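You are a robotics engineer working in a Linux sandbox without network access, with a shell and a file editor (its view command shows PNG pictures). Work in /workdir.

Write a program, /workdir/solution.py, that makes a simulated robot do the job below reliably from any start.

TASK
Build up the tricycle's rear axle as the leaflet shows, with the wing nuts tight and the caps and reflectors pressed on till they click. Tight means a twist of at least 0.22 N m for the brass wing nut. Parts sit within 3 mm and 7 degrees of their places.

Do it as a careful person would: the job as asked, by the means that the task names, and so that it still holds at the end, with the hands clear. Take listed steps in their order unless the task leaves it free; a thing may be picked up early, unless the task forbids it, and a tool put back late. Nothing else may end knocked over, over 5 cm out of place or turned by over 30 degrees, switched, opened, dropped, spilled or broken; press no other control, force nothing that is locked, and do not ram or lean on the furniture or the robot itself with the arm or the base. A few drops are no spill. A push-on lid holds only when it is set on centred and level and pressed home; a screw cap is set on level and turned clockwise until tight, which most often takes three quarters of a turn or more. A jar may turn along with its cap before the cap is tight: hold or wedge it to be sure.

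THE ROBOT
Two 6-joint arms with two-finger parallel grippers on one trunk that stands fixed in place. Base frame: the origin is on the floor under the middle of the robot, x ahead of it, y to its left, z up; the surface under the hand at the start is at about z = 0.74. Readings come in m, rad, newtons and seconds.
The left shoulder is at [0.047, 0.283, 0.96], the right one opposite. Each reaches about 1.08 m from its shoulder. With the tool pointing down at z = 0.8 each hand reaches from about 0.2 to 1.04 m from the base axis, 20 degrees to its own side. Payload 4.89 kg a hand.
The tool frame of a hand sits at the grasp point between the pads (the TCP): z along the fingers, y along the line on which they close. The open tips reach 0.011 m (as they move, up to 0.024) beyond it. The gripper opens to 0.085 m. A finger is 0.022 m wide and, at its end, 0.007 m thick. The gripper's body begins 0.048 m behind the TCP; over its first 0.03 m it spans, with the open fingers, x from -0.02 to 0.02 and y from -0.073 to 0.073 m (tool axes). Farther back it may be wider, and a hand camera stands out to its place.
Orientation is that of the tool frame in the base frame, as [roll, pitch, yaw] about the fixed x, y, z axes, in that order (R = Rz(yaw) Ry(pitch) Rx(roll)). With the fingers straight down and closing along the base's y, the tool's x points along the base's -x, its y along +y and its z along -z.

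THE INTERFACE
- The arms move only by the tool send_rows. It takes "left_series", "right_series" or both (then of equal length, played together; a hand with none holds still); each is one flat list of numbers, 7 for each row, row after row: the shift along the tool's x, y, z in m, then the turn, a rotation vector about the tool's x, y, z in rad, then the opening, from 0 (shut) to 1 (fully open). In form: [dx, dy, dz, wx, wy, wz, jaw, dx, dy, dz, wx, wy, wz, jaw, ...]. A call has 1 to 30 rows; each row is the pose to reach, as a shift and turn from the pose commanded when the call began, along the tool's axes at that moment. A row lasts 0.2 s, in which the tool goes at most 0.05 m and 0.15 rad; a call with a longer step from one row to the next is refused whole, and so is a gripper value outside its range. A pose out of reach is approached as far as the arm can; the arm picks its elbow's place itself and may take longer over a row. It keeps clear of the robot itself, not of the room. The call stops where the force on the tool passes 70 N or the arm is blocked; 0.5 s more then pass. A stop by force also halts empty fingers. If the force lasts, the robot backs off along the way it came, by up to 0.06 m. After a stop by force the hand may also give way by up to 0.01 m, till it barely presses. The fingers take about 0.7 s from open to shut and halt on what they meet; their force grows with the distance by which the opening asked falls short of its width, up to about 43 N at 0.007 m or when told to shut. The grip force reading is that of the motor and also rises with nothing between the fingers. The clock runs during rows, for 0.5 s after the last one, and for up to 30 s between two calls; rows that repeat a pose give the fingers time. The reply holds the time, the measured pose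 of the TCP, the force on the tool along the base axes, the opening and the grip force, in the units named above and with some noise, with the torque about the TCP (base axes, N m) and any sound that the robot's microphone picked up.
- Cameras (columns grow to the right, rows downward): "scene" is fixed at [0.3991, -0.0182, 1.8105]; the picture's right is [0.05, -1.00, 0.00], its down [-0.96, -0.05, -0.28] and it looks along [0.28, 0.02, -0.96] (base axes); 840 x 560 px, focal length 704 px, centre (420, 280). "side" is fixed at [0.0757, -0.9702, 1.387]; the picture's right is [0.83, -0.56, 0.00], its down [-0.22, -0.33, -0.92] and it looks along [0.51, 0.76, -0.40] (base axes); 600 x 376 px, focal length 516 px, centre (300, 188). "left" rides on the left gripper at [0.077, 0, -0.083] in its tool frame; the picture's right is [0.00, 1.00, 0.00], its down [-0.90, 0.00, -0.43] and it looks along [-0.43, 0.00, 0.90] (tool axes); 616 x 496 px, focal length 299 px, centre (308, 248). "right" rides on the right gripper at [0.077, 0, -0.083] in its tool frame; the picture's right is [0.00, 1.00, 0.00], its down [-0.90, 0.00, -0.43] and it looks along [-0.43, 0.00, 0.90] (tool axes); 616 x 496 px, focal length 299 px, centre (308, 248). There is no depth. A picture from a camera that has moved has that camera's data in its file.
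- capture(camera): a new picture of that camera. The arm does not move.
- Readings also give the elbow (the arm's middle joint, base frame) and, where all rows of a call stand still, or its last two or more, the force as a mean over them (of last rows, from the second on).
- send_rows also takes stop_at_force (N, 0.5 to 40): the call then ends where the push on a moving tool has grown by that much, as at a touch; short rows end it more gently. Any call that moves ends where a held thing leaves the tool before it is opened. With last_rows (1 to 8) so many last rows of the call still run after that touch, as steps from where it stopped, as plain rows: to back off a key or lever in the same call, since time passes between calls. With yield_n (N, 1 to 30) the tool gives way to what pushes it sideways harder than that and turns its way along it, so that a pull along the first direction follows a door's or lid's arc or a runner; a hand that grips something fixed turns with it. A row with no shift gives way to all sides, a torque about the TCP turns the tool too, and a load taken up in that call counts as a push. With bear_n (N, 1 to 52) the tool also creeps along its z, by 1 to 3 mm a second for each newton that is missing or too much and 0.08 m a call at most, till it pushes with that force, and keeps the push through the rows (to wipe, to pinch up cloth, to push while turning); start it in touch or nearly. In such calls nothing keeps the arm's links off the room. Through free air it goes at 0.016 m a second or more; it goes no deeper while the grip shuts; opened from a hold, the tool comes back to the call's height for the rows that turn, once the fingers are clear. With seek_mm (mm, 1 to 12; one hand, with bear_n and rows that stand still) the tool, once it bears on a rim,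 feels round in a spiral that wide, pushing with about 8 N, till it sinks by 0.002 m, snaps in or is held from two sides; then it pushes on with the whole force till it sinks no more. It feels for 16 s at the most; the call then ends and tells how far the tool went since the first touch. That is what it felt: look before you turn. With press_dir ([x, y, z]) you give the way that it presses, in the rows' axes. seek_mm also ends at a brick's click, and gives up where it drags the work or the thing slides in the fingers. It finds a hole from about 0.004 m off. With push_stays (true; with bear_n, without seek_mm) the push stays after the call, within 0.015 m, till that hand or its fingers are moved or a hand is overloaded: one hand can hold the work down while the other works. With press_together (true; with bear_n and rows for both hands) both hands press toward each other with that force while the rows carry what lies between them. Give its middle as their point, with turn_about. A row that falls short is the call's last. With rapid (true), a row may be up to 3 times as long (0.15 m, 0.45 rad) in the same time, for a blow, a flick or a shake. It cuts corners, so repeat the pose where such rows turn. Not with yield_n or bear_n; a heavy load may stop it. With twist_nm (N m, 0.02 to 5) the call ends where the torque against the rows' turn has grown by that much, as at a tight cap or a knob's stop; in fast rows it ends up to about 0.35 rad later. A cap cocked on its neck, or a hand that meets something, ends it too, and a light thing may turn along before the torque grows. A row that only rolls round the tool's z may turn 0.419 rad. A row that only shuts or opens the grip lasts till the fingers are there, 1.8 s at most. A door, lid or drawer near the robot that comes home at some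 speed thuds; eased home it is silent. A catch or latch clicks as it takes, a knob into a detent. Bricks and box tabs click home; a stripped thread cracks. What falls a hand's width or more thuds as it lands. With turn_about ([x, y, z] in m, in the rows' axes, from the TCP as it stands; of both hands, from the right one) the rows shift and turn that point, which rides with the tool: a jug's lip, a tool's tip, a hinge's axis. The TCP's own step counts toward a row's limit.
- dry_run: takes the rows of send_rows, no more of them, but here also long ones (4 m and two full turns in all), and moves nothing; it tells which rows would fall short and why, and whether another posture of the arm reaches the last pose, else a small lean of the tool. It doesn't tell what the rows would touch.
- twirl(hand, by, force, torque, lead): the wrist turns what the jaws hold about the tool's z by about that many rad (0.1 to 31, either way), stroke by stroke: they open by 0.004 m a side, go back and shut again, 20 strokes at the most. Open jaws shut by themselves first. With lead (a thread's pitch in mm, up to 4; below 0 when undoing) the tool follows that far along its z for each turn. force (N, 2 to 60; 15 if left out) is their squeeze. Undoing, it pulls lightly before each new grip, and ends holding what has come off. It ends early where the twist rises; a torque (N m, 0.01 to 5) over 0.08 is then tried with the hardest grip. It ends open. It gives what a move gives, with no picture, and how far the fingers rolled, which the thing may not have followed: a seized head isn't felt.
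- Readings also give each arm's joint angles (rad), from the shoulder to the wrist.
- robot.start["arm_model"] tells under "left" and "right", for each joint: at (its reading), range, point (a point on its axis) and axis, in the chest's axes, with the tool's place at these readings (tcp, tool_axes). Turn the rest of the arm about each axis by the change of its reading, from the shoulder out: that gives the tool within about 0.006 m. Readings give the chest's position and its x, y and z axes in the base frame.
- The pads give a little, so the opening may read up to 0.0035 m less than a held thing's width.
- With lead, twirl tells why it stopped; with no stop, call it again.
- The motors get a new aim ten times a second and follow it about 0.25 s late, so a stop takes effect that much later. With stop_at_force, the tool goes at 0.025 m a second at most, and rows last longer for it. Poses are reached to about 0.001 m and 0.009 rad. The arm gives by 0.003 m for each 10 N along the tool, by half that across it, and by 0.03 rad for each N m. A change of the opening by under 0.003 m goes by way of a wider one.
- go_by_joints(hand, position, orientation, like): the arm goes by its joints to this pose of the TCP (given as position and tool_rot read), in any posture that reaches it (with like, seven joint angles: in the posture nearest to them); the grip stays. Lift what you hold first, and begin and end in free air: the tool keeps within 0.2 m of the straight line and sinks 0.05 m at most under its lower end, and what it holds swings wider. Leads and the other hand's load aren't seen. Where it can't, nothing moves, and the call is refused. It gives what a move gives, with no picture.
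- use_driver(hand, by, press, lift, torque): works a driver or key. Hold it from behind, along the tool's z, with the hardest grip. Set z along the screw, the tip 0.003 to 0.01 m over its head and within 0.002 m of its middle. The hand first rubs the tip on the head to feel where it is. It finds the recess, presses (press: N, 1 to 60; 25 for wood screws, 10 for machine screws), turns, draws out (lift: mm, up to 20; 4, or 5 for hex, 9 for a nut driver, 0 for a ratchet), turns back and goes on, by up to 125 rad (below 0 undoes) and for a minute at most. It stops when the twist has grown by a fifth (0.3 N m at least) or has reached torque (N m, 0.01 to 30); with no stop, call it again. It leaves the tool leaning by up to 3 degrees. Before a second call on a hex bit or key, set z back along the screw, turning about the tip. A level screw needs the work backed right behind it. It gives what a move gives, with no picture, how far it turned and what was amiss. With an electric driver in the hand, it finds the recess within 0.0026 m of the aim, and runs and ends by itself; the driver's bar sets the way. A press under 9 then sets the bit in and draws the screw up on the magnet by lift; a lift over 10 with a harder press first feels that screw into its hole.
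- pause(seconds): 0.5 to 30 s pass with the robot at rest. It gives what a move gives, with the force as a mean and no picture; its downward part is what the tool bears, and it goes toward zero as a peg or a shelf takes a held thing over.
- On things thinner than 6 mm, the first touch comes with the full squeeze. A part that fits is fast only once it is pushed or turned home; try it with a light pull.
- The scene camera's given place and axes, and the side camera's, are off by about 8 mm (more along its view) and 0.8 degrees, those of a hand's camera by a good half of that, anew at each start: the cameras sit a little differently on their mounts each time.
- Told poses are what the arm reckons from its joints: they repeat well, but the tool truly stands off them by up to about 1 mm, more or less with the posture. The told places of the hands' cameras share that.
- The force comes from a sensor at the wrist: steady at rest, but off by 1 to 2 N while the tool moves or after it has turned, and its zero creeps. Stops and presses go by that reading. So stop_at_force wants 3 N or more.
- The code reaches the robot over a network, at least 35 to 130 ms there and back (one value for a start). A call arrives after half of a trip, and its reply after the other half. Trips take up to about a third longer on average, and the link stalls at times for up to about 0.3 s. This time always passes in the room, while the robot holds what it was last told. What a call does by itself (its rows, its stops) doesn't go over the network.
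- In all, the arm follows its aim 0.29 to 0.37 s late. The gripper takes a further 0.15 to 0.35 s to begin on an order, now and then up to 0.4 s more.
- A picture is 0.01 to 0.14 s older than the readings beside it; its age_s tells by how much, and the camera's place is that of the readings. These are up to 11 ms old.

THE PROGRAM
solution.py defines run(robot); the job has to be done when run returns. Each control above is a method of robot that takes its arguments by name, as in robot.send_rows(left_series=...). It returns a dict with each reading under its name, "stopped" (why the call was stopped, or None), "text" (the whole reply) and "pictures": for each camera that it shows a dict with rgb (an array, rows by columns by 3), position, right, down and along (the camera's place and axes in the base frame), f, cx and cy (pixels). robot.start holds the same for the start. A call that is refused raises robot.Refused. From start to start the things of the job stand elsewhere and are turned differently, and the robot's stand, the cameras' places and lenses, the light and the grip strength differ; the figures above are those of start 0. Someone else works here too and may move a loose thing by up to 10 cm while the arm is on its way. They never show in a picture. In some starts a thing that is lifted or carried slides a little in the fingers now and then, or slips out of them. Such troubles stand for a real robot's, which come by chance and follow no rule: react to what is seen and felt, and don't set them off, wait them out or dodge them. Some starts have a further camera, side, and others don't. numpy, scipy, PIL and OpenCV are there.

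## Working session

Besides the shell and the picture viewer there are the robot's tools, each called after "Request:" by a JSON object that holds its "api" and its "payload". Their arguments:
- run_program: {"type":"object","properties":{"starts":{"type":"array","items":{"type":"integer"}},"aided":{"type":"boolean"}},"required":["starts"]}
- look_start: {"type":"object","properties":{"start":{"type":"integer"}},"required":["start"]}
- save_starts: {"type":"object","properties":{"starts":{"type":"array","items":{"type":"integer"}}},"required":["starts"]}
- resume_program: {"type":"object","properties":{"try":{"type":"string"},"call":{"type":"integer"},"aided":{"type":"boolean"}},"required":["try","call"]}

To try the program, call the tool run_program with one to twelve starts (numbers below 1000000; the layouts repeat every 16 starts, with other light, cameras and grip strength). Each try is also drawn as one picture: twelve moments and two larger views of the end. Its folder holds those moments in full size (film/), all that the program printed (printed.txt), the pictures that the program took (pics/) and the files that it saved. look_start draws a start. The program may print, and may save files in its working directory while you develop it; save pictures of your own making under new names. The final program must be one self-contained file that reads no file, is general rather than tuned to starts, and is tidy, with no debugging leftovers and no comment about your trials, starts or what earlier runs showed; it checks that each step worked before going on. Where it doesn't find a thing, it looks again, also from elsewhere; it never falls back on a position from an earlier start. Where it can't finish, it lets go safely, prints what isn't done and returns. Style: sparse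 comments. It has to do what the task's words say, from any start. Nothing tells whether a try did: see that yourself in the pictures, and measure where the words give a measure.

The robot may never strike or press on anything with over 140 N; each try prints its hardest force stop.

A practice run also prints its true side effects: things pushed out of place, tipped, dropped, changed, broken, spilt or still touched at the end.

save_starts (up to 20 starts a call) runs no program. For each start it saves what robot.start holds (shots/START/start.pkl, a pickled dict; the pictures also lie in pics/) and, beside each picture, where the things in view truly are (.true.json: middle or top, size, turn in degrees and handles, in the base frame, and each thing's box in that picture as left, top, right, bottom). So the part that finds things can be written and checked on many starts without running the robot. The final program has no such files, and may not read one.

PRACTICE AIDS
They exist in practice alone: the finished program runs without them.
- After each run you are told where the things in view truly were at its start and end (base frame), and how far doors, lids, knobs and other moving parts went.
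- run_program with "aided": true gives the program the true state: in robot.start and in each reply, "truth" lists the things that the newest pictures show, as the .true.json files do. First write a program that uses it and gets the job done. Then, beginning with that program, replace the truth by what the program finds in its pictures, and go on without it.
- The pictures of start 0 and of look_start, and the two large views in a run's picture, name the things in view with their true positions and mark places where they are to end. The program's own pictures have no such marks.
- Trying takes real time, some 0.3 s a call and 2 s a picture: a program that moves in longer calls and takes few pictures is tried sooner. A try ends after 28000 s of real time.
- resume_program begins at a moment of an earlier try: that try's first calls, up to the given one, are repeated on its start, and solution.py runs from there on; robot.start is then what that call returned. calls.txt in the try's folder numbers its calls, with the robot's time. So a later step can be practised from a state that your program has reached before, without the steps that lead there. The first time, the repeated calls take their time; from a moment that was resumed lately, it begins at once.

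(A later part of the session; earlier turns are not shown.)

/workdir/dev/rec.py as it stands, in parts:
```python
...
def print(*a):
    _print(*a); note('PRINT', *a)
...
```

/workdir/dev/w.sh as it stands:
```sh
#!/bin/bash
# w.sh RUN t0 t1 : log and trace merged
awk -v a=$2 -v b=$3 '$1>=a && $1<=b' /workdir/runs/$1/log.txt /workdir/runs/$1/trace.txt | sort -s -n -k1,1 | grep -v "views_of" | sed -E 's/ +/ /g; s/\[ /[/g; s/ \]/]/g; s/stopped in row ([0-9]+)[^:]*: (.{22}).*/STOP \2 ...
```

Request:
{"api": "run_program", "payload": {"starts": [210,211,212,214,216,217,218,220,221,222,223,209]}}

```text
start 210: the program ran to its end; ended at 866 s after 374 calls; force stops 0; side effects: none; picture: runs/032_start210/film.png
truly, at the start (base frame, m): axle spacer middle [0.643, 0.08, 0.757], turned 0.0 degrees; axle washer middle [0.643, 0.13, 0.763], turned 0.0 degrees; axle washer middle [0.643, 0.17, 0.763], turned 0.0 degrees; repainted wheel middle [0.85, 0.39, 0.82], turned 0.0 degrees; linch pin middle [0.7, -0.235, 0.772], turned -90.0 degrees; axle spacer middle [0.643, 0.0, 0.757], turned 0.0 degrees; axle washer middle [0.643, -0.05, 0.763], turned 0.0 degrees; axle washer middle [0.643, -0.09, 0.763], turned 0.0 degrees; repainted wheel middle [0.85, -0.31, 0.82], turned 0.0 degrees; linch pin middle [0.7, -0.335, 0.772], turned -90.0 degrees; rubber tread middle [0.66, 0.365, 0.764], turned -90.0 degrees; axle cap middle [0.643, 0.219, 0.762], turned 0.0 degrees; tail reflector middle [0.642, -0.23, 0.761], turned -90.0 degrees; brass wing nut middle [0.978, -0.221, 0.751], turned 31.0 degrees; axle cap middle [0.643, -0.14, 0.762], turned 0.0 degrees; tail reflector middle [0.642, -0.34, 0.761], turned -90.0 degrees
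truly, at the end (base frame, m): axle spacer middle [0.797, 0.137, 0.84], turned 0.0 degrees; axle washer middle [0.797, 0.15, 0.84], turned 0.0 degrees; axle washer middle [0.797, 0.19, 0.84], turned 0.0 degrees; repainted wheel middle [0.797, 0.17, 0.839], turned 0.0 degrees; axle spacer middle [0.797, -0.057, 0.84], turned 0.0 degrees; axle washer middle [0.797, -0.071, 0.84], turned 0.0 degrees; axle washer middle [0.797, -0.111, 0.84], turned 0.0 degrees; repainted wheel middle [0.797, -0.091, 0.839], turned 0.0 degrees; linch pin middle [0.796, -0.118, 0.846], turned -90.0 degrees; rubber tread middle [0.796, 0.039, 0.861], turned -90.0 degrees; axle cap middle [0.797, 0.213, 0.84], turned 0.0 degrees; tail reflector middle [0.735, 0.088, 0.842], turned -90.0 degrees; brass wing nut middle [0.797, -0.018, 0.875], turned 139.0 degrees; axle cap middle [0.797, -0.133, 0.84], turned 0.0 degrees; tail reflector middle [0.735, -0.008, 0.842], turned -90.0 degrees; brass wing nut middle [0.797, 0.098, 0.875], turned -6.0 degrees
The rear axle is built up.

start 211: the program ran to its end; ended at 957 s after 406 calls; force stops 0; side effects: none; picture: runs/032_start211/film.png
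truly, at the start (base frame, m): axle spacer middle [0.743, 0.18, 0.757], turned 0.0 degrees; axle washer middle [0.743, 0.23, 0.763], turned 0.0 degrees; axle washer middle [0.743, 0.27, 0.763], turned 0.0 degrees; repainted wheel middle [0.95, 0.49, 0.82], turned 0.0 degrees; linch pin middle [0.8, -0.135, 0.772], turned -90.0 degrees; axle spacer middle [0.743, 0.1, 0.757], turned 0.0 degrees; axle washer middle [0.743, 0.05, 0.763], turned 0.0 degrees; axle washer middle [0.743, 0.01, 0.763], turned 0.0 degrees; repainted wheel middle [0.95, -0.21, 0.82], turned 0.0 degrees; linch pin middle [0.8, -0.235, 0.772], turned -90.0 degrees; rubber tread middle [0.76, 0.465, 0.764], turned -90.0 degrees; axle cap middle [0.743, 0.319, 0.762], turned 0.0 degrees; tail reflector middle [0.742, -0.13, 0.761], turned -90.0 degrees; brass wing nut middle [0.819, -0.005, 0.751], turned -106.0 degrees; axle cap middle [0.743, -0.04, 0.762], turned 0.0 degrees; tail reflector middle [0.742, -0.24, 0.761], turned -90.0 degrees
truly, at the end (base frame, m): axle spacer middle [0.897, 0.237, 0.84], turned 0.0 degrees; axle washer middle [0.897, 0.25, 0.84], turned 0.0 degrees; axle washer middle [0.897, 0.29, 0.84], turned 0.0 degrees; repainted wheel middle [0.897, 0.27, 0.839], turned 0.0 degrees; linch pin middle [0.898, 0.297, 0.846], turned -90.0 degrees; axle spacer middle [0.897, 0.043, 0.84], turned 0.0 degrees; axle washer middle [0.897, 0.029, 0.84], turned 0.0 degrees; axle washer middle [0.897, -0.011, 0.84], turned 0.0 degrees; repainted wheel middle [0.897, 0.009, 0.84], turned 0.0 degrees; linch pin middle [0.896, -0.018, 0.846], turned -90.0 degrees; rubber tread middle [0.897, 0.14, 0.861], turned -90.0 degrees; axle cap middle [0.897, 0.313, 0.84], turned 0.0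 degrees; tail reflector middle [0.835, 0.188, 0.842], turned -90.0 degrees; brass wing nut middle [0.897, 0.082, 0.875], turned 85.0 degrees; axle cap middle [0.897, -0.033, 0.84], turned 0.0 degrees; tail reflector middle [0.835, 0.092, 0.842], turned -90.0 degrees
The rear axle is built up.

start 212: the program ran to its end; ended at 1003 s after 483 calls; force stops 0; side effects: none; picture: runs/032_start212/film.png
truly, at the start (base frame, m): axle spacer middle [0.693, 0.18, 0.757], turned 0.0 degrees; axle washer middle [0.693, 0.23, 0.763], turned 0.0 degrees; axle washer middle [0.693, 0.27, 0.763], turned 0.0 degrees; repainted wheel middle [0.9, 0.49, 0.82], turned 0.0 degrees; linch pin middle [0.75, -0.135, 0.772], turned -90.0 degrees; axle spacer middle [0.693, 0.1, 0.757], turned 0.0 degrees; axle washer middle [0.693, 0.05, 0.763], turned 0.0 degrees; axle washer middle [0.693, 0.01, 0.763], turned 0.0 degrees; repainted wheel middle [0.9, -0.21, 0.82], turned 0.0 degrees; linch pin middle [0.75, -0.235, 0.772], turned -90.0 degrees; rubber tread middle [0.71, 0.465, 0.764], turned -90.0 degrees; axle cap middle [0.693, 0.32, 0.762], turned 0.0 degrees; tail reflector middle [0.692, -0.13, 0.761], turned -90.0 degrees; brass wing nut middle [0.637, -0.163, 0.747], turned 103.0 degrees; axle cap middle [0.693, -0.04, 0.762], turned 0.0 degrees; tail reflector middle [0.692, -0.24, 0.761], turned -90.0 degrees
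truly, at the end (base frame, m): axle spacer middle [0.847, 0.237, 0.84], turned 0.0 degrees; axle washer middle [0.847, 0.25, 0.84], turned 0.0 degrees; axle washer middle [0.847, 0.291, 0.84], turned 0.0 degrees; repainted wheel middle [0.847, 0.27, 0.839], turned 0.0 degrees; linch pin middle [0.846, 0.298, 0.846], turned -90.0 degrees; axle spacer middle [0.847, 0.043, 0.84], turned 0.0 degrees; axle washer middle [0.847, 0.03, 0.84], turned 0.0 degrees; axle washer middle [0.847, -0.011, 0.84], turned 0.0 degrees; repainted wheel middle [0.847, 0.01, 0.84], turned 0.0 degrees; linch pin middle [0.848, -0.018, 0.846], turned -90.0 degrees; rubber tread middle [0.846, 0.14, 0.861], turned -90.0 degrees; axle cap middle [0.847, 0.313, 0.84], turned 0.0 degrees; tail reflector middle [0.785, 0.188, 0.842], turned -90.0 degrees; brass wing nut middle [0.847, 0.082, 0.875], turned 178.0 degrees; axle cap middle [0.847, -0.033, 0.84], turned 0.0 degrees; tail reflector middle [0.785, 0.092, 0.842], turned -90.0 degrees
The rear axle is built up.

start 214: the program ran to its end; ended at 972 s after 438 calls; force stops 0; side effects: tread nut on the floor; picture: runs/032_start214/film.png
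truly, at the start (base frame, m): axle spacer middle [0.643, 0.08, 0.757], turned 0.0 degrees; axle washer middle [0.643, 0.13, 0.763], turned 0.0 degrees; axle washer middle [0.643, 0.17, 0.763], turned 0.0 degrees; repainted wheel middle [0.85, 0.39, 0.82], turned 0.0 degrees; linch pin middle [0.7, -0.235, 0.772], turned -90.0 degrees; axle spacer middle [0.643, 0.0, 0.757], turned 0.0 degrees; axle washer middle [0.643, -0.05, 0.763], turned 0.0 degrees; axle washer middle [0.643, -0.09, 0.763], turned 0.0 degrees; repainted wheel middle [0.85, -0.31, 0.82], turned 0.0 degrees; linch pin middle [0.7, -0.335, 0.772], turned -90.0 degrees; rubber tread middle [0.66, 0.365, 0.764], turned -90.0 degrees; axle cap middle [0.643, 0.219, 0.762], turned 0.0 degrees; tail reflector middle [0.642, -0.23, 0.761], turned -90.0 degrees; brass wing nut middle [0.703, -0.174, 0.747], turned 175.0 degrees; axle cap middle [0.643, -0.14, 0.762], turned 0.0 degrees; tail reflector middle [0.642, -0.34, 0.761], turned -90.0 degrees
truly, at the end (base frame, m): axle spacer middle [0.797, 0.137, 0.84], turned 0.0 degrees; axle washer middle [0.797, 0.15, 0.84], turned 0.0 degrees; axle washer middle [0.797, 0.19, 0.84], turned 0.0 degrees; repainted wheel middle [0.797, 0.17, 0.839], turned 0.0 degrees; linch pin middle [0.798, 0.197, 0.846], turned -90.0 degrees; axle spacer middle [0.797, -0.057, 0.84], turned 0.0 degrees; axle washer middle [0.797, -0.071, 0.84], turned 0.0 degrees; axle washer middle [0.797, -0.111, 0.84], turned 0.0 degrees; repainted wheel middle [0.797, -0.091, 0.84], turned 0.0 degrees; linch pin middle [0.797, -0.118, 0.846], turned -90.0 degrees; rubber tread middle [0.796, 0.04, 0.861], turned -90.0 degrees; axle cap middle [0.797, 0.213, 0.84], turned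 0.0 degrees; tail reflector middle [0.642, -0.23, 0.761], turned -90.0 degrees; brass wing nut middle [-0.088, -0.428, 0.007], turned 21.0 degrees; axle cap middle [0.797, -0.133, 0.84], turned 0.0 degrees; tail reflector middle [0.642, -0.34, 0.761], turned -90.0 degrees
right wing nut: the right arm has fallen short
Stopped: the right wing nut is nowhere to be seen.
Not done: right wing nut, right reflector, left reflector.

start 216: the program ran to its end; ended at 1042 s after 449 calls; force stops 0; side effects: none; picture: runs/032_start216/film.png
truly, at the start (base frame, m): axle spacer middle [0.643, 0.08, 0.757], turned 0.0 degrees; axle washer middle [0.643, 0.13, 0.763], turned 0.0 degrees; axle washer middle [0.643, 0.17, 0.763], turned 0.0 degrees; repainted wheel middle [0.85, 0.39, 0.82], turned 0.0 degrees; linch pin middle [0.7, -0.235, 0.772], turned -90.0 degrees; axle spacer middle [0.643, 0.0, 0.757], turned 0.0 degrees; axle washer middle [0.643, -0.05, 0.763], turned 0.0 degrees; axle washer middle [0.643, -0.09, 0.763], turned 0.0 degrees; repainted wheel middle [0.85, -0.31, 0.82], turned 0.0 degrees; linch pin middle [0.7, -0.335, 0.772], turned -90.0 degrees; rubber tread middle [0.66, 0.365, 0.764], turned -90.0 degrees; axle cap middle [0.643, 0.22, 0.762], turned 0.0 degrees; tail reflector middle [0.642, -0.23, 0.761], turned -90.0 degrees; brass wing nut middle [0.73, -0.387, 0.748], turned 27.0 degrees; axle cap middle [0.643, -0.14, 0.762], turned 0.0 degrees; tail reflector middle [0.642, -0.34, 0.761], turned -90.0 degrees
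truly, at the end (base frame, m): axle spacer middle [0.797, 0.137, 0.84], turned 0.0 degrees; axle washer middle [0.797, 0.15, 0.84], turned 0.0 degrees; axle washer middle [0.797, 0.191, 0.84], turned 0.0 degrees; repainted wheel middle [0.797, 0.171, 0.839], turned 0.0 degrees; linch pin middle [0.796, 0.198, 0.846], turned -90.0 degrees; axle spacer middle [0.797, -0.057, 0.84], turned 0.0 degrees; axle washer middle [0.797, -0.07, 0.84], turned 0.0 degrees; axle washer middle [0.797, -0.111, 0.84], turned 0.0 degrees; repainted wheel middle [0.797, -0.091, 0.84], turned 0.0 degrees; linch pin middle [0.798, -0.118, 0.846], turned -90.0 degrees; rubber tread middle [0.796, 0.04, 0.861], turned -90.0 degrees; axle cap middle [0.797, 0.213, 0.84], turned 0.0 degrees; tail reflector middle [0.735, 0.088, 0.842], turned -90.0 degrees; brass wing nut middle [0.797, -0.018, 0.875], turned -155.0 degrees; axle cap middle [0.797, -0.133, 0.84], turned 0.0 degrees; tail reflector middle [0.735, -0.008, 0.842], turned -90.0 degrees
tread: it does not slide home
The rear axle is built up.

start 217: the program ran to its end; ended at 1310 s after 544 calls; force stops 0; side effects: none; picture: runs/032_start217/film.png
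truly, at the start (base frame, m): axle spacer middle [0.643, 0.18, 0.757], turned 0.0 degrees; axle washer middle [0.643, 0.23, 0.763], turned 0.0 degrees; axle washer middle [0.643, 0.27, 0.763], turned 0.0 degrees; repainted wheel middle [0.85, 0.49, 0.82], turned 0.0 degrees; linch pin middle [0.7, -0.135, 0.772], turned -90.0 degrees; axle spacer middle [0.643, 0.1, 0.757], turned 0.0 degrees; axle washer middle [0.643, 0.05, 0.763], turned 0.0 degrees; axle washer middle [0.643, 0.01, 0.763], turned 0.0 degrees; repainted wheel middle [0.85, -0.21, 0.82], turned 0.0 degrees; linch pin middle [0.7, -0.235, 0.772], turned -90.0 degrees; rubber tread middle [0.66, 0.465, 0.764], turned -90.0 degrees; axle cap middle [0.643, 0.32, 0.762], turned 0.0 degrees; tail reflector middle [0.642, -0.13, 0.761], turned -90.0 degrees; brass wing nut middle [0.649, -0.091, 0.75], turned -3.0 degrees; axle cap middle [0.643, -0.04, 0.762], turned 0.0 degrees; tail reflector middle [0.642, -0.24, 0.761], turned -90.0 degrees
truly, at the end (base frame, m): axle spacer middle [0.797, 0.237, 0.84], turned 0.0 degrees; axle washer middle [0.797, 0.25, 0.84], turned 0.0 degrees; axle washer middle [0.797, 0.291, 0.84], turned 0.0 degrees; repainted wheel middle [0.797, 0.27, 0.839], turned 0.0 degrees; linch pin middle [0.798, 0.298, 0.846], turned -90.0 degrees; axle spacer middle [0.797, 0.043, 0.84], turned 0.0 degrees; axle washer middle [0.797, 0.03, 0.84], turned 0.0 degrees; axle washer middle [0.797, -0.011, 0.84], turned 0.0 degrees; repainted wheel middle [0.797, 0.01, 0.84], turned 0.0 degrees; linch pin middle [0.796, -0.018, 0.846], turned -90.0 degrees; rubber tread middle [0.797, 0.139, 0.861], turned -90.0 degrees; axle cap middle [0.797, 0.313, 0.84], turned 0.0 degrees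; tail reflector middle [0.735, 0.188, 0.842], turned -90.0 degrees; brass wing nut middle [0.797, 0.082, 0.875], turned 117.0 degrees; axle cap middle [0.797, -0.033, 0.84], turned 0.0 degrees; tail reflector middle [0.735, 0.092, 0.842], turned -90.0 degrees
right washer: the part has slipped in the right hand
right washer: the fingers have missed it
right washer: the fingers have missed it
right washer: the fingers have missed it
right washer: the fingers have missed it
right washer: the fingers have missed it
right washer: the fingers have missed it
right washer: it is not where it was
right cap: the part has slipped in the right hand
The rear axle is built up.

start 218: the program ran to its end; ended at 894 s after 395 calls; force stops 0; side effects: none; picture: runs/032_start218/film.png
truly, at the start (base frame, m): axle spacer middle [0.643, 0.08, 0.757], turned 0.0 degrees; axle washer middle [0.643, 0.13, 0.763], turned 0.0 degrees; axle washer middle [0.643, 0.17, 0.763], turned 0.0 degrees; repainted wheel middle [0.85, 0.39, 0.82], turned 0.0 degrees; linch pin middle [0.7, -0.235, 0.772], turned -90.0 degrees; axle spacer middle [0.643, 0.0, 0.757], turned 0.0 degrees; axle washer middle [0.643, -0.05, 0.763], turned 0.0 degrees; axle washer middle [0.643, -0.09, 0.763], turned 0.0 degrees; repainted wheel middle [0.85, -0.31, 0.82], turned 0.0 degrees; linch pin middle [0.7, -0.335, 0.772], turned -90.0 degrees; rubber tread middle [0.66, 0.365, 0.764], turned -90.0 degrees; axle cap middle [0.643, 0.219, 0.762], turned 0.0 degrees; tail reflector middle [0.642, -0.23, 0.761], turned -90.0 degrees; brass wing nut middle [0.954, -0.24, 0.751], turned -1.0 degrees; axle cap middle [0.643, -0.14, 0.762], turned 0.0 degrees; tail reflector middle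 [0.642, -0.34, 0.761], turned -90.0 degrees
truly, at the end (base frame, m): axle spacer middle [0.797, 0.137, 0.84], turned 0.0 degrees; axle washer middle [0.797, 0.15, 0.84], turned 0.0 degrees; axle washer middle [0.797, 0.19, 0.84], turned 0.0 degrees; repainted wheel middle [0.797, 0.17, 0.84], turned 0.0 degrees; linch pin middle [0.798, 0.197, 0.846], turned -90.0 degrees; axle spacer middle [0.797, -0.057, 0.84], turned 0.0 degrees; axle washer middle [0.797, -0.071, 0.84], turned 0.0 degrees; axle washer middle [0.797, -0.111, 0.84], turned 0.0 degrees; repainted wheel middle [0.797, -0.091, 0.839], turned 0.0 degrees; linch pin middle [0.797, -0.118, 0.846], turned -90.0 degrees; rubber tread middle [0.797, 0.04, 0.861], turned -90.0 degrees; axle cap middle [0.797, 0.213, 0.84], turned 0.0 degrees; tail reflector middle [0.735, 0.088, 0.842], turned -90.0 degrees; brass wing nut middle [0.797, 0.098, 0.875], turned 54.0 degrees; axle cap middle [0.797, -0.133, 0.84], turned 0.0 degrees; tail reflector middle [0.735, -0.008, 0.842], turned -90.0 degrees
The rear axle is built up.

start 220: the program ran to its end; ended at 1015 s after 451 calls; force stops 0; side effects: none; picture: runs/032_start220/film.png
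truly, at the start (base frame, m): axle spacer middle [0.643, 0.08, 0.757], turned 0.0 degrees; axle washer middle [0.643, 0.13, 0.763], turned 0.0 degrees; axle washer middle [0.643, 0.17, 0.763], turned 0.0 degrees; repainted wheel middle [0.85, 0.39, 0.82], turned 0.0 degrees; linch pin middle [0.7, -0.235, 0.772], turned -90.0 degrees; axle spacer middle [0.643, 0.0, 0.757], turned 0.0 degrees; axle washer middle [0.643, -0.05, 0.763], turned 0.0 degrees; axle washer middle [0.643, -0.09, 0.763], turned 0.0 degrees; repainted wheel middle [0.85, -0.31, 0.82], turned 0.0 degrees; linch pin middle [0.7, -0.335, 0.772], turned -90.0 degrees; rubber tread middle [0.66, 0.365, 0.764], turned -90.0 degrees; axle cap middle [0.643, 0.22, 0.762], turned 0.0 degrees; tail reflector middle [0.642, -0.23, 0.761], turned -90.0 degrees; brass wing nut middle [0.689, -0.402, 0.747], turned 3.0 degrees; axle cap middle [0.643, -0.14, 0.762], turned 0.0 degrees; tail reflector middle [0.642, -0.34, 0.761], turned -90.0 degrees
truly, at the end (base frame, m): axle spacer middle [0.797, 0.137, 0.84], turned 0.0 degrees; axle washer middle [0.797, 0.15, 0.84], turned 0.0 degrees; axle washer middle [0.797, 0.191, 0.84], turned 0.0 degrees; repainted wheel middle [0.797, 0.17, 0.84], turned 0.0 degrees; linch pin middle [0.798, 0.198, 0.846], turned -90.0 degrees; axle spacer middle [0.797, -0.057, 0.84], turned 0.0 degrees; axle washer middle [0.797, -0.07, 0.84], turned 0.0 degrees; axle washer middle [0.797, -0.111, 0.84], turned 0.0 degrees; repainted wheel middle [0.797, -0.091, 0.84], turned 0.0 degrees; linch pin middle [0.798, -0.117, 0.846], turned -90.0 degrees; rubber tread middle [0.796, 0.039, 0.861], turned -90.0 degrees; axle cap middle [0.797, 0.213, 0.84], turned 0.0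 degrees; tail reflector middle [0.735, 0.088, 0.842], turned -90.0 degrees; brass wing nut middle [0.797, -0.018, 0.875], turned 52.0 degrees; axle cap middle [0.797, -0.133, 0.84], turned 0.0 degrees; tail reflector middle [0.735, -0.008, 0.842], turned -90.0 degrees
right wing nut: the right arm has fallen short
right reflector: it is not where it was
The rear axle is built up.

start 221: the program ran to its end; ended at 890 s after 394 calls; force stops 0; side effects: none; picture: runs/032_start221/film.png
truly, at the start (base frame, m): axle spacer middle [0.643, 0.08, 0.757], turned 0.0 degrees; axle washer middle [0.643, 0.13, 0.763], turned 0.0 degrees; axle washer middle [0.643, 0.17, 0.763], turned 0.0 degrees; repainted wheel middle [0.85, 0.39, 0.82], turned 0.0 degrees; linch pin middle [0.7, -0.235, 0.772], turned -90.0 degrees; axle spacer middle [0.643, 0.0, 0.757], turned 0.0 degrees; axle washer middle [0.643, -0.05, 0.763], turned 0.0 degrees; axle washer middle [0.643, -0.09, 0.763], turned 0.0 degrees; repainted wheel middle [0.85, -0.31, 0.82], turned 0.0 degrees; linch pin middle [0.7, -0.335, 0.772], turned -90.0 degrees; rubber tread middle [0.66, 0.365, 0.764], turned -90.0 degrees; axle cap middle [0.643, 0.219, 0.762], turned 0.0 degrees; tail reflector middle [0.642, -0.23, 0.761], turned -90.0 degrees; brass wing nut middle [0.752, -0.086, 0.751], turned 81.0 degrees; axle cap middle [0.643, -0.14, 0.762], turned 0.0 degrees; tail reflector middle [0.642, -0.34, 0.761], turned -90.0 degrees
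truly, at the end (base frame, m): axle spacer middle [0.797, 0.137, 0.84], turned 0.0 degrees; axle washer middle [0.797, 0.15, 0.84], turned 0.0 degrees; axle washer middle [0.797, 0.19, 0.84], turned 0.0 degrees; repainted wheel middle [0.797, 0.17, 0.839], turned 0.0 degrees; linch pin middle [0.796, 0.197, 0.846], turned -90.0 degrees; axle spacer middle [0.797, -0.057, 0.84], turned 0.0 degrees; axle washer middle [0.797, -0.071, 0.84], turned 0.0 degrees; axle washer middle [0.797, -0.111, 0.84], turned 0.0 degrees; repainted wheel middle [0.797, -0.091, 0.839], turned 0.0 degrees; linch pin middle [0.796, -0.118, 0.846], turned -90.0 degrees; rubber tread middle [0.798, 0.04, 0.861], turned -90.0 degrees; axle cap middle [0.797, 0.213, 0.84], turned 0.0 degrees; tail reflector middle [0.735, 0.088, 0.842], turned -90.0 degrees; brass wing nut middle [0.797, -0.018, 0.875], turned -125.0 degrees; axle cap middle [0.797, -0.133, 0.84], turned 0.0 degrees; tail reflector middle [0.735, -0.008, 0.842], turned -90.0 degrees
The rear axle is built up.

start 222: the program ran to its end; ended at 869 s after 394 calls; force stops 0; side effects: none; picture: runs/032_start222/film.png
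truly, at the start (base frame, m): axle spacer middle [0.693, 0.13, 0.757], turned 0.0 degrees; axle washer middle [0.693, 0.18, 0.763], turned 0.0 degrees; axle washer middle [0.693, 0.22, 0.763], turned 0.0 degrees; repainted wheel middle [0.9, 0.44, 0.82], turned 0.0 degrees; linch pin middle [0.75, -0.185, 0.772], turned -90.0 degrees; axle spacer middle [0.693, 0.05, 0.757], turned 0.0 degrees; axle washer middle [0.693, 0.0, 0.763], turned 0.0 degrees; axle washer middle [0.693, -0.04, 0.763], turned 0.0 degrees; repainted wheel middle [0.9, -0.26, 0.82], turned 0.0 degrees; linch pin middle [0.75, -0.285, 0.772], turned -90.0 degrees; rubber tread middle [0.71, 0.415, 0.764], turned -90.0 degrees; axle cap middle [0.693, 0.269, 0.762], turned 0.0 degrees; tail reflector middle [0.692, -0.18, 0.761], turned -90.0 degrees; brass wing nut middle [0.787, -0.108, 0.751], turned -7.0 degrees; axle cap middle [0.693, -0.09, 0.762], turned 0.0 degrees; tail reflector middle [0.692, -0.29, 0.761], turned -90.0 degrees
truly, at the end (base frame, m): axle spacer middle [0.847, 0.187, 0.84], turned 0.0 degrees; axle washer middle [0.847, 0.2, 0.84], turned 0.0 degrees; axle washer middle [0.847, 0.24, 0.84], turned 0.0 degrees; repainted wheel middle [0.847, 0.22, 0.84], turned 0.0 degrees; linch pin middle [0.846, 0.247, 0.846], turned -90.0 degrees; axle spacer middle [0.847, -0.007, 0.84], turned 0.0 degrees; axle washer middle [0.847, -0.021, 0.84], turned 0.0 degrees; axle washer middle [0.847, -0.061, 0.84], turned 0.0 degrees; repainted wheel middle [0.847, -0.041, 0.84], turned 0.0 degrees; linch pin middle [0.848, -0.068, 0.846], turned -90.0 degrees; rubber tread middle [0.846, 0.09, 0.861], turned -90.0 degrees; axle cap middle [0.847, 0.263, 0.84], turned 0.0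 degrees; tail reflector middle [0.785, 0.138, 0.842], turned -90.0 degrees; brass wing nut middle [0.847, 0.148, 0.875], turned 111.0 degrees; axle cap middle [0.847, -0.083, 0.84], turned 0.0 degrees; tail reflector middle [0.785, 0.042, 0.842], turned -90.0 degrees
The rear axle is built up.

start 223: the program ran to its end; ended at 874 s after 378 calls; force stops 0; side effects: none; picture: runs/032_start223/film.png
truly, at the start (base frame, m): axle spacer middle [0.643, 0.08, 0.757], turned 0.0 degrees; axle washer middle [0.643, 0.13, 0.763], turned 0.0 degrees; axle washer middle [0.643, 0.17, 0.763], turned 0.0 degrees; repainted wheel middle [0.85, 0.39, 0.82], turned 0.0 degrees; linch pin middle [0.7, -0.235, 0.772], turned -90.0 degrees; axle spacer middle [0.643, 0.0, 0.757], turned 0.0 degrees; axle washer middle [0.643, -0.05, 0.763], turned 0.0 degrees; axle washer middle [0.643, -0.09, 0.763], turned 0.0 degrees; repainted wheel middle [0.85, -0.31, 0.82], turned 0.0 degrees; linch pin middle [0.7, -0.335, 0.772], turned -90.0 degrees; rubber tread middle [0.66, 0.365, 0.764], turned -90.0 degrees; axle cap middle [0.643, 0.219, 0.762], turned 0.0 degrees; tail reflector middle [0.642, -0.23, 0.761], turned -90.0 degrees; brass wing nut middle [0.657, -0.287, 0.76], turned 85.0 degrees; axle cap middle [0.643, -0.14, 0.762], turned 0.0 degrees; tail reflector middle [0.642, -0.34, 0.761], turned -90.0 degrees
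truly, at the end (base frame, m): axle spacer middle [0.797, 0.137, 0.84], turned 0.0 degrees; axle washer middle [0.797, 0.15, 0.84], turned 0.0 degrees; axle washer middle [0.797, 0.19, 0.84], turned 0.0 degrees; repainted wheel middle [0.797, 0.17, 0.839], turned 0.0 degrees; axle spacer middle [0.797, -0.057, 0.84], turned 0.0 degrees; axle washer middle [0.797, -0.071, 0.84], turned 0.0 degrees; axle washer middle [0.797, -0.111, 0.84], turned 0.0 degrees; repainted wheel middle [0.797, -0.091, 0.84], turned 0.0 degrees; linch pin middle [0.798, -0.118, 0.846], turned -90.0 degrees; rubber tread middle [0.796, 0.039, 0.861], turned -90.0 degrees; axle cap middle [0.797, 0.213, 0.84], turned 0.0 degrees; tail reflector middle [0.735, 0.088, 0.842], turned -90.0 degrees; brass wing nut middle [0.797, -0.018, 0.875], turned -153.0 degrees; axle cap middle [0.797, -0.133, 0.84], turned 0.0 degrees; tail reflector middle [0.735, -0.008, 0.842], turned -90.0 degrees; brass wing nut middle [0.797, 0.098, 0.875], turned -163.0 degrees
The rear axle is built up.

start 209: the program ran to its end; ended at 871 s after 389 calls; force stops 0; side effects: none; picture: runs/032_start209/film.png
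truly, at the start (base frame, m): axle spacer middle [0.643, 0.03, 0.757], turned 0.0 degrees; axle washer middle [0.643, 0.08, 0.763], turned 0.0 degrees; axle washer middle [0.643, 0.12, 0.763], turned 0.0 degrees; repainted wheel middle [0.85, 0.34, 0.82], turned 0.0 degrees; linch pin middle [0.7, -0.285, 0.772], turned -90.0 degrees; axle spacer middle [0.643, -0.05, 0.757], turned 0.0 degrees; axle washer middle [0.643, -0.1, 0.763], turned 0.0 degrees; axle washer middle [0.643, -0.14, 0.763], turned 0.0 degrees; repainted wheel middle [0.85, -0.36, 0.82], turned 0.0 degrees; linch pin middle [0.7, -0.385, 0.772], turned -90.0 degrees; rubber tread middle [0.66, 0.315, 0.764], turned -90.0 degrees; axle cap middle [0.643, 0.169, 0.762], turned 0.0 degrees; tail reflector middle [0.642, -0.28, 0.761], turned -90.0 degrees; brass wing nut middle [0.819, -0.166, 0.751], turned -175.0 degrees; axle cap middle [0.643, -0.19, 0.762], turned 0.0 degrees; tail reflector middle [0.642, -0.39, 0.761], turned -90.0 degrees
truly, at the end (base frame, m): axle spacer middle [0.797, 0.087, 0.84], turned 0.0 degrees; axle washer middle [0.797, 0.1, 0.84], turned 0.0 degrees; axle washer middle [0.797, 0.14, 0.84], turned 0.0 degrees; repainted wheel middle [0.797, 0.12, 0.84], turned 0.0 degrees; linch pin middle [0.798, 0.148, 0.846], turned -89.0 degrees; axle spacer middle [0.797, -0.107, 0.84], turned 0.0 degrees; axle washer middle [0.797, -0.121, 0.84], turned 0.0 degrees; axle washer middle [0.797, -0.161, 0.84], turned 0.0 degrees; repainted wheel middle [0.797, -0.141, 0.839], turned 0.0 degrees; linch pin middle [0.798, -0.168, 0.846], turned -90.0 degrees; rubber tread middle [0.798, -0.01, 0.861], turned -90.0 degrees; axle cap middle [0.797, 0.163, 0.84], turned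 0.0 degrees; tail reflector middle [0.735, 0.038, 0.842], turned -90.0 degrees; brass wing nut middle [0.797, -0.068, 0.875], turned -113.0 degrees; axle cap middle [0.797, -0.183, 0.84], turned 0.0 degrees; tail reflector middle [0.735, -0.058, 0.842], turned -90.0 degrees
The rear axle is built up.
```

```bash
cd /workdir && for r in 214 220; do t=$(grep "fallen short" runs/032_start$r/log.txt | head -1 | awk '{print int($1)}'); grep plan runs/032_start$r/log.txt | awk -v t=$t '$1<t' | tail -1; dev/w.sh 032_start$r $((t-22)) $((t+16)) | grep -v tighten; echo; done
```

```text
 727.9 plan right wing nut 3.1 right w17 off [ 0.  0. 27.] tilt 0>0 turn 1 to [ -3. -58. 124.]
 720.4 right travel<lower [-165.7 9. 58.7] F[0.1 -7.2 0.7] gap 41.2 
 722.6 right push<lower [-165.8 8.8 34.4] F[0.2 -0.2 -0.3] gap 41.2 
 725.2 lowered [0. -0.3 0.9] True
 725.2 right push<lower [-165.7 8.7 29.1] F[-0.3 -0.2 1.1] gap 41.2 STOP F 
 726.7 right set_opening<let_go [-165.7 8.7 29.1] F[-0.4 -0. 0.] gap 49.9 
 727.9 sight right N [-1.9 0.9 0.] 0.68
 727.9 plan right N 3.1 right w17 off [0. 0. 27.] tilt 0>0 turn 1 to [-3. -58. 124.]
 727.9 right move<let_go [-172.4 12.3 31.4] F[0.2 -0.4 -0.5] gap 49.9 
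 730.4 right travel<pick [-172.4 12.2 38.9] F[-1. -0. -0.5] gap 41.2 
 735.4 PRINT right N: the right arm has fallen short
 735.4 right travel<pick [-157.1 4.6 43.4] F[-1.4 2.5 0.8] gap 41.2 
 738.7 right travel<park [-156.9 4.2 99.4] F[0.4 0.3 -1.] gap 41.2 
 742.2 right travel<park [-262.1 -489.8 279.2] F[0.2 0.9 -0.5] gap 41.2 

 660.3 plan right wing nut 3.1 right w17 off [ 0.  0. 27.] tilt 0>0 turn 1 to [ -3. -58. 124.]
 642.7 gripped [-0.1 -0.1 -0.3] 0.0412 [-0.1 -0.1 -0.4]
 642.7 right set_opening<pick [-110.9 -448.3 25.1] F[-0.1 -0.1 -0.4] gap 41.2 
 644.9 right push<pick [-111.3 -448. 54.9] F[0.3 0.3 -0.3] gap 41.2 
 653.0 right travel<lower [-166. 9.1 58.] F[0.7 -0.2 2.2] gap 41.2 
 655.1 right push<lower [-166.1 8.9 34.6] F[-0.4 -0.2 -0.2] gap 41.2 
 657.6 lowered [-0.6 -0. 1.1] True
 657.6 right push<lower [-166.1 8.9 29.2] F[0.2 0.4 0.8] gap 41.2 STOP F 
 659.2 right set_opening<let_go [-166.1 8.9 29.3] F[-0.3 0.5 0.] gap 50.5 
 660.3 sight right N [0.5 0.2 0.] 0.69
 660.3 plan right N 3.1 right w17 off [0. 0. 27.] tilt 0>0 turn 1 to [-3. -58. 124.]
 660.3 right move<let_go [-171.3 11.9 31.3] F[0.2 0.1 -0.3] gap 49.9 
 662.9 right travel<pick [-171.3 11.9 31.4] F[-0.2 0.2 0.5] gap 41.2 
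 663.9 PRINT right N: the right arm has fallen short
 663.9 right travel<pick [-171.3 11.9 31.4] F[-0. 0.4 0.6] gap 41.2 
 665.2 right travel<park [-171.4 12. 38.4] F[-0. 0.3 -0.1] gap 41.2 
 669.7 right travel<park [-261.5 -488.9 220.5] F[-0.2 1.1 -2.5] gap 41.2 
 671.0 right travel<park [-259.8 -490. 279.6] F[-0.4 1. -3.1] gap 41.2 
```

```bash
cd /workdir && awk '$2>726 && $2<731' runs/032_start214/calls.txt; awk '$2>663 && $2<664' runs/022_start170/calls.txt;  awk '$2>1243 && $2<1244' runs/021_start142/calls.txt; cat > solution.py <<'EOF'
def run(robot):
    print('\n'.join(l for l in robot.start['text'].split('\n') if not l.startswith(('chest', 'left_f', 'left_g', 'left_c', 'left_w', 'right_f', 'right_g', 'right_c', 'right_w'))))
    print(robot.dry_run(right_series=[0, 0, -.01, 0, 0, 0, .5, 0, 0, -.03, 0, 0, 0, .5]))
EOF
```

```text
310 726.7 s send_rows
311 727.9 s send_rows
312 728.0 s capture
313 730.4 s send_rows
296 663.4 s send_rows
562 1243.4 s send_rows
```

Request:
{"api": "resume_program", "payload": {"try": "032_start214", "call": 311, "aided": true}}

```text
start 214: the program ran to its end; ended at 728 s after 1 calls; force stops 0; side effects: none; picture: runs/033_start214/film.png
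truly, at the start (base frame, m): axle spacer middle [0.643, 0.08, 0.757], turned 0.0 degrees; axle washer middle [0.643, 0.13, 0.763], turned 0.0 degrees; axle washer middle [0.643, 0.17, 0.763], turned 0.0 degrees; repainted wheel middle [0.85, 0.39, 0.82], turned 0.0 degrees; linch pin middle [0.7, -0.235, 0.772], turned -90.0 degrees; axle spacer middle [0.643, 0.0, 0.757], turned 0.0 degrees; axle washer middle [0.643, -0.05, 0.763], turned 0.0 degrees; axle washer middle [0.643, -0.09, 0.763], turned 0.0 degrees; repainted wheel middle [0.85, -0.31, 0.82], turned 0.0 degrees; linch pin middle [0.7, -0.335, 0.772], turned -90.0 degrees; rubber tread middle [0.66, 0.365, 0.764], turned -90.0 degrees; axle cap middle [0.643, 0.219, 0.762], turned 0.0 degrees; tail reflector middle [0.642, -0.23, 0.761], turned -90.0 degrees; brass wing nut middle [0.703, -0.174, 0.747], turned 175.0 degrees; axle cap middle [0.643, -0.14, 0.762], turned 0.0 degrees; tail reflector middle [0.642, -0.34, 0.761], turned -90.0 degrees
truly, at the end (base frame, m): axle spacer middle [0.797, 0.137, 0.84], turned 0.0 degrees; axle washer middle [0.797, 0.15, 0.84], turned 0.0 degrees; axle washer middle [0.797, 0.19, 0.84], turned 0.0 degrees; repainted wheel middle [0.797, 0.17, 0.839], turned 0.0 degrees; linch pin middle [0.798, 0.197, 0.846], turned -90.0 degrees; axle spacer middle [0.797, -0.057, 0.84], turned 0.0 degrees; axle washer middle [0.797, -0.071, 0.84], turned 0.0 degrees; axle washer middle [0.797, -0.111, 0.84], turned 0.0 degrees; repainted wheel middle [0.797, -0.091, 0.84], turned 0.0 degrees; linch pin middle [0.797, -0.118, 0.846], turned -90.0 degrees; rubber tread middle [0.796, 0.04, 0.861], turned -90.0 degrees; axle cap middle [0.797, 0.213, 0.84], turned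 0.0 degrees; tail reflector middle [0.642, -0.23, 0.761], turned -90.0 degrees; brass wing nut middle [0.643, 0.043, 0.76], turned 61.0 degrees; axle cap middle [0.797, -0.133, 0.84], turned 0.0 degrees; tail reflector middle [0.642, -0.34, 0.761], turned -90.0 degrees
t the robot's body; short by 0.01 m and 0.0 rad; no clear posture reaches the last pose from here; it does with the tool turned by [0.087, -0.052, 0.244] rad about the base axes)", 'truth': [{'name': 'axle spacer', 'centre': [0.797, 0.137, 0.84], 'size': [0.017, 0.017, 0.024], 'yaw': 0.0, 'tilt': 90, 'foot_top_z': [0.829, 0.85]}, {'name': 'axle washer', 'centre': [0.797, 0.15, 0.84], 'size': [0.028, 0.028, 0.002], 'yaw': 0.0, 'tilt': 90, 'foot_top_z': [0.822, 0.857]}, {'name': 'axle washer', 'centre': [0.797, 0.19, 0.84], 'size': [0.028, 0.028, 0.002], 'yaw': 0.0, 'tilt': 90, 'foot_top_z': [0.822, 0.857]}, {'name': 'repainted wheel', 'centre': [0.797, 0.17, 0.839], 'size': [0.143, 0.143, 0.038], 'yaw': 0.0, 'tilt': 90, 'foot_top_z': [0.756, 0.923]}, {'name': 'linch pin', 'centre': [0.798, 0.197, 0.846], 'size': [0.009, 0.009, 0.041], 'yaw': -90.0, 'tilt': 6, 'foot_top_z': [0.826, 0.867]}, {'name': 'axle spacer', 'centre': [0.797, -0.057, 0.84], 'size': [0.017, 0.017, 0.024], 'yaw': 0.0, 'tilt': 90, 'foot_top_z': [0.829, 0.85]}, {'name': 'axle washer', 'centre': [0.797, -0.071, 0.84], 'size': [0.028, 0.028, 0.002], 'yaw': 0.0, 'tilt': 90, 'foot_top_z': [0.822, 0.857]}, {'name': 'axle washer', 'centre': [0.797, -0.111, 0.84], 'size': [0.028, 0.028, 0.002], 'yaw': 0.0, 'tilt': 90, 'foot_top_z': [0.822, 0.857]}, {'name': 'repainted wheel', 'centre': [0.797, -0.091, 0.84], 'size': [0.143, 0.143, 0.038], 'yaw': 0.0, 'tilt': 90, 'foot_top_z': [0.759, 0.92]}, {'name': 'linch pin', 'centre': [0.797, -0.118, 0.846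], 'size': [0.009, 0.009, 0.041], 'yaw': -90.0, 'tilt': 3, 'foot_top_z': [0.826, 0.867]}, {'name': 'rubber tread', 'centre': [0.796, 0.04, 0.861], 'size': [0.156, 0.056, 0.006], 'yaw': -90.0, 'tilt': 0, 'foot_top_z': [0.858, 0.864]}, {'name': 'axle cap', 'centre': [0.797, 0.213, 0.84], 'size': [0.026, 0.026, 0.019], 'yaw': 0.0, 'tilt': 90, 'foot_top_z': [0.824, 0.856]}, {'name': 'tail reflector', 'centre': [0.642, -0.23, 0.761], 'size': [0.025, 0.025, 0.011], 'yaw': -90.0, 'tilt': 90, 'foot_top_z': [0.746, 0.776]}, {'name': 'brass wing nut', 'centre': [0.643, 0.043, 0.76], 'size': [0.041, 0.017, 0.023], 'yaw': 61.0, 'tilt': 0, 'foot_top_z': [0.749, 0.772]}, {'name': 'axle cap', 'centre': [0.797, -0.133, 0.84], 'size': [0.026, 0.026, 0.019], 'yaw': 0.0, 'tilt': 90, 'foot_top_z': [0.824, 0.856]}, {'name': 'tail reflector', 'centre': [0.642, -0.34, 0.761], 'size': [0.025, 0.025, 0.011], 'yaw': -90.0, 'tilt': 90, 'foot_top_z': [0.746, 0.776]}], 'pictures': {}}
```

Request:
{"api": "resume_program", "payload": {"try": "022_start170", "call": 296, "aided": true}}

```text
start 170: the program ran to its end; ended at 663 s after 1 calls; force stops 0; side effects: none; picture: runs/034_start170/film.png
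truly, at the start (base frame, m): axle spacer middle [0.643, 0.08, 0.757], turned 0.0 degrees; axle washer middle [0.643, 0.13, 0.763], turned 0.0 degrees; axle washer middle [0.643, 0.17, 0.763], turned 0.0 degrees; repainted wheel middle [0.85, 0.39, 0.82], turned 0.0 degrees; linch pin middle [0.7, -0.235, 0.772], turned -90.0 degrees; axle spacer middle [0.643, 0.0, 0.757], turned 0.0 degrees; axle washer middle [0.643, -0.05, 0.763], turned 0.0 degrees; axle washer middle [0.643, -0.09, 0.763], turned 0.0 degrees; repainted wheel middle [0.85, -0.31, 0.82], turned 0.0 degrees; linch pin middle [0.7, -0.335, 0.772], turned -90.0 degrees; rubber tread middle [0.66, 0.365, 0.764], turned -90.0 degrees; axle cap middle [0.643, 0.219, 0.762], turned 0.0 degrees; tail reflector middle [0.642, -0.23, 0.761], turned -90.0 degrees; brass wing nut middle [0.954, -0.24, 0.751], turned -1.0 degrees; axle cap middle [0.643, -0.14, 0.762], turned 0.0 degrees; tail reflector middle [0.642, -0.34, 0.761], turned -90.0 degrees
truly, at the end (base frame, m): axle spacer middle [0.797, 0.137, 0.84], turned 0.0 degrees; axle washer middle [0.797, 0.15, 0.84], turned 0.0 degrees; axle washer middle [0.797, 0.19, 0.84], turned 0.0 degrees; repainted wheel middle [0.797, 0.17, 0.84], turned 0.0 degrees; linch pin middle [0.798, 0.198, 0.846], turned -90.0 degrees; axle spacer middle [0.797, -0.057, 0.84], turned 0.0 degrees; axle washer middle [0.797, -0.071, 0.84], turned 0.0 degrees; axle washer middle [0.797, -0.111, 0.84], turned 0.0 degrees; repainted wheel middle [0.797, -0.091, 0.839], turned 0.0 degrees; linch pin middle [0.796, -0.118, 0.846], turned -90.0 degrees; rubber tread middle [0.798, 0.039, 0.861], turned -90.0 degrees; axle cap middle [0.797, 0.213, 0.84], turned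 0.0 degrees; tail reflector middle [0.642, -0.23, 0.761], turned -90.0 degrees; brass wing nut middle [0.797, 0.098, 0.875], turned 119.0 degrees; axle cap middle [0.797, -0.133, 0.84], turned 0.0 degrees; tail reflector middle [0.642, -0.34, 0.761], turned -90.0 degrees
 the shoulder); short by 0.021 m and 0.0 rad; no clear posture reaches the last pose from here; it does with the tool turned by [-0.122, 0.0, -0.244] rad about the base axes)', 'truth': [{'name': 'axle spacer', 'centre': [0.797, 0.137, 0.84], 'size': [0.017, 0.017, 0.024], 'yaw': 0.0, 'tilt': 90, 'foot_top_z': [0.829, 0.85]}, {'name': 'axle washer', 'centre': [0.797, 0.15, 0.84], 'size': [0.028, 0.028, 0.002], 'yaw': 0.0, 'tilt': 90, 'foot_top_z': [0.822, 0.857]}, {'name': 'axle washer', 'centre': [0.797, 0.19, 0.84], 'size': [0.028, 0.028, 0.002], 'yaw': 0.0, 'tilt': 90, 'foot_top_z': [0.822, 0.857]}, {'name': 'repainted wheel', 'centre': [0.797, 0.17, 0.84], 'size': [0.143, 0.143, 0.038], 'yaw': 0.0, 'tilt': 90, 'foot_top_z': [0.761, 0.918]}, {'name': 'linch pin', 'centre': [0.798, 0.198, 0.846], 'size': [0.009, 0.009, 0.041], 'yaw': -90.0, 'tilt': 6, 'foot_top_z': [0.826, 0.867]}, {'name': 'axle spacer', 'centre': [0.797, -0.057, 0.84], 'size': [0.017, 0.017, 0.024], 'yaw': 0.0, 'tilt': 90, 'foot_top_z': [0.829, 0.85]}, {'name': 'axle washer', 'centre': [0.797, -0.071, 0.84], 'size': [0.028, 0.028, 0.002], 'yaw': 0.0, 'tilt': 90, 'foot_top_z': [0.822, 0.857]}, {'name': 'axle washer', 'centre': [0.797, -0.111, 0.84], 'size': [0.028, 0.028, 0.002], 'yaw': 0.0, 'tilt': 90, 'foot_top_z': [0.822, 0.857]}, {'name': 'repainted wheel', 'centre': [0.797, -0.091, 0.839], 'size': [0.143, 0.143, 0.038], 'yaw': 0.0, 'tilt': 90, 'foot_top_z': [0.757, 0.922]}, {'name': 'linch pin', 'centre': [0.796, -0.118, 0.846],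 'size': [0.009, 0.009, 0.041], 'yaw': -90.0, 'tilt': 6, 'foot_top_z': [0.826, 0.867]}, {'name': 'rubber tread', 'centre': [0.798, 0.039, 0.861], 'size': [0.156, 0.056, 0.006], 'yaw': -90.0, 'tilt': 0, 'foot_top_z': [0.858, 0.864]}, {'name': 'axle cap', 'centre': [0.797, 0.213, 0.84], 'size': [0.026, 0.026, 0.019], 'yaw': 0.0, 'tilt': 90, 'foot_top_z': [0.824, 0.856]}, {'name': 'tail reflector', 'centre': [0.642, -0.23, 0.761], 'size': [0.025, 0.025, 0.011], 'yaw': -90.0, 'tilt': 90, 'foot_top_z': [0.746, 0.776]}, {'name': 'brass wing nut', 'centre': [0.797, 0.098, 0.875], 'size': [0.041, 0.017, 0.023], 'yaw': 119.0, 'tilt': 0, 'foot_top_z': [0.864, 0.886]}, {'name': 'axle cap', 'centre': [0.797, -0.133, 0.84], 'size': [0.026, 0.026, 0.019], 'yaw': 0.0, 'tilt': 90, 'foot_top_z': [0.824, 0.856]}, {'name': 'tail reflector', 'centre': [0.642, -0.34, 0.761], 'size': [0.025, 0.025, 0.011], 'yaw': -90.0, 'tilt': 90, 'foot_top_z': [0.746, 0.776]}], 'pictures': {}}
```

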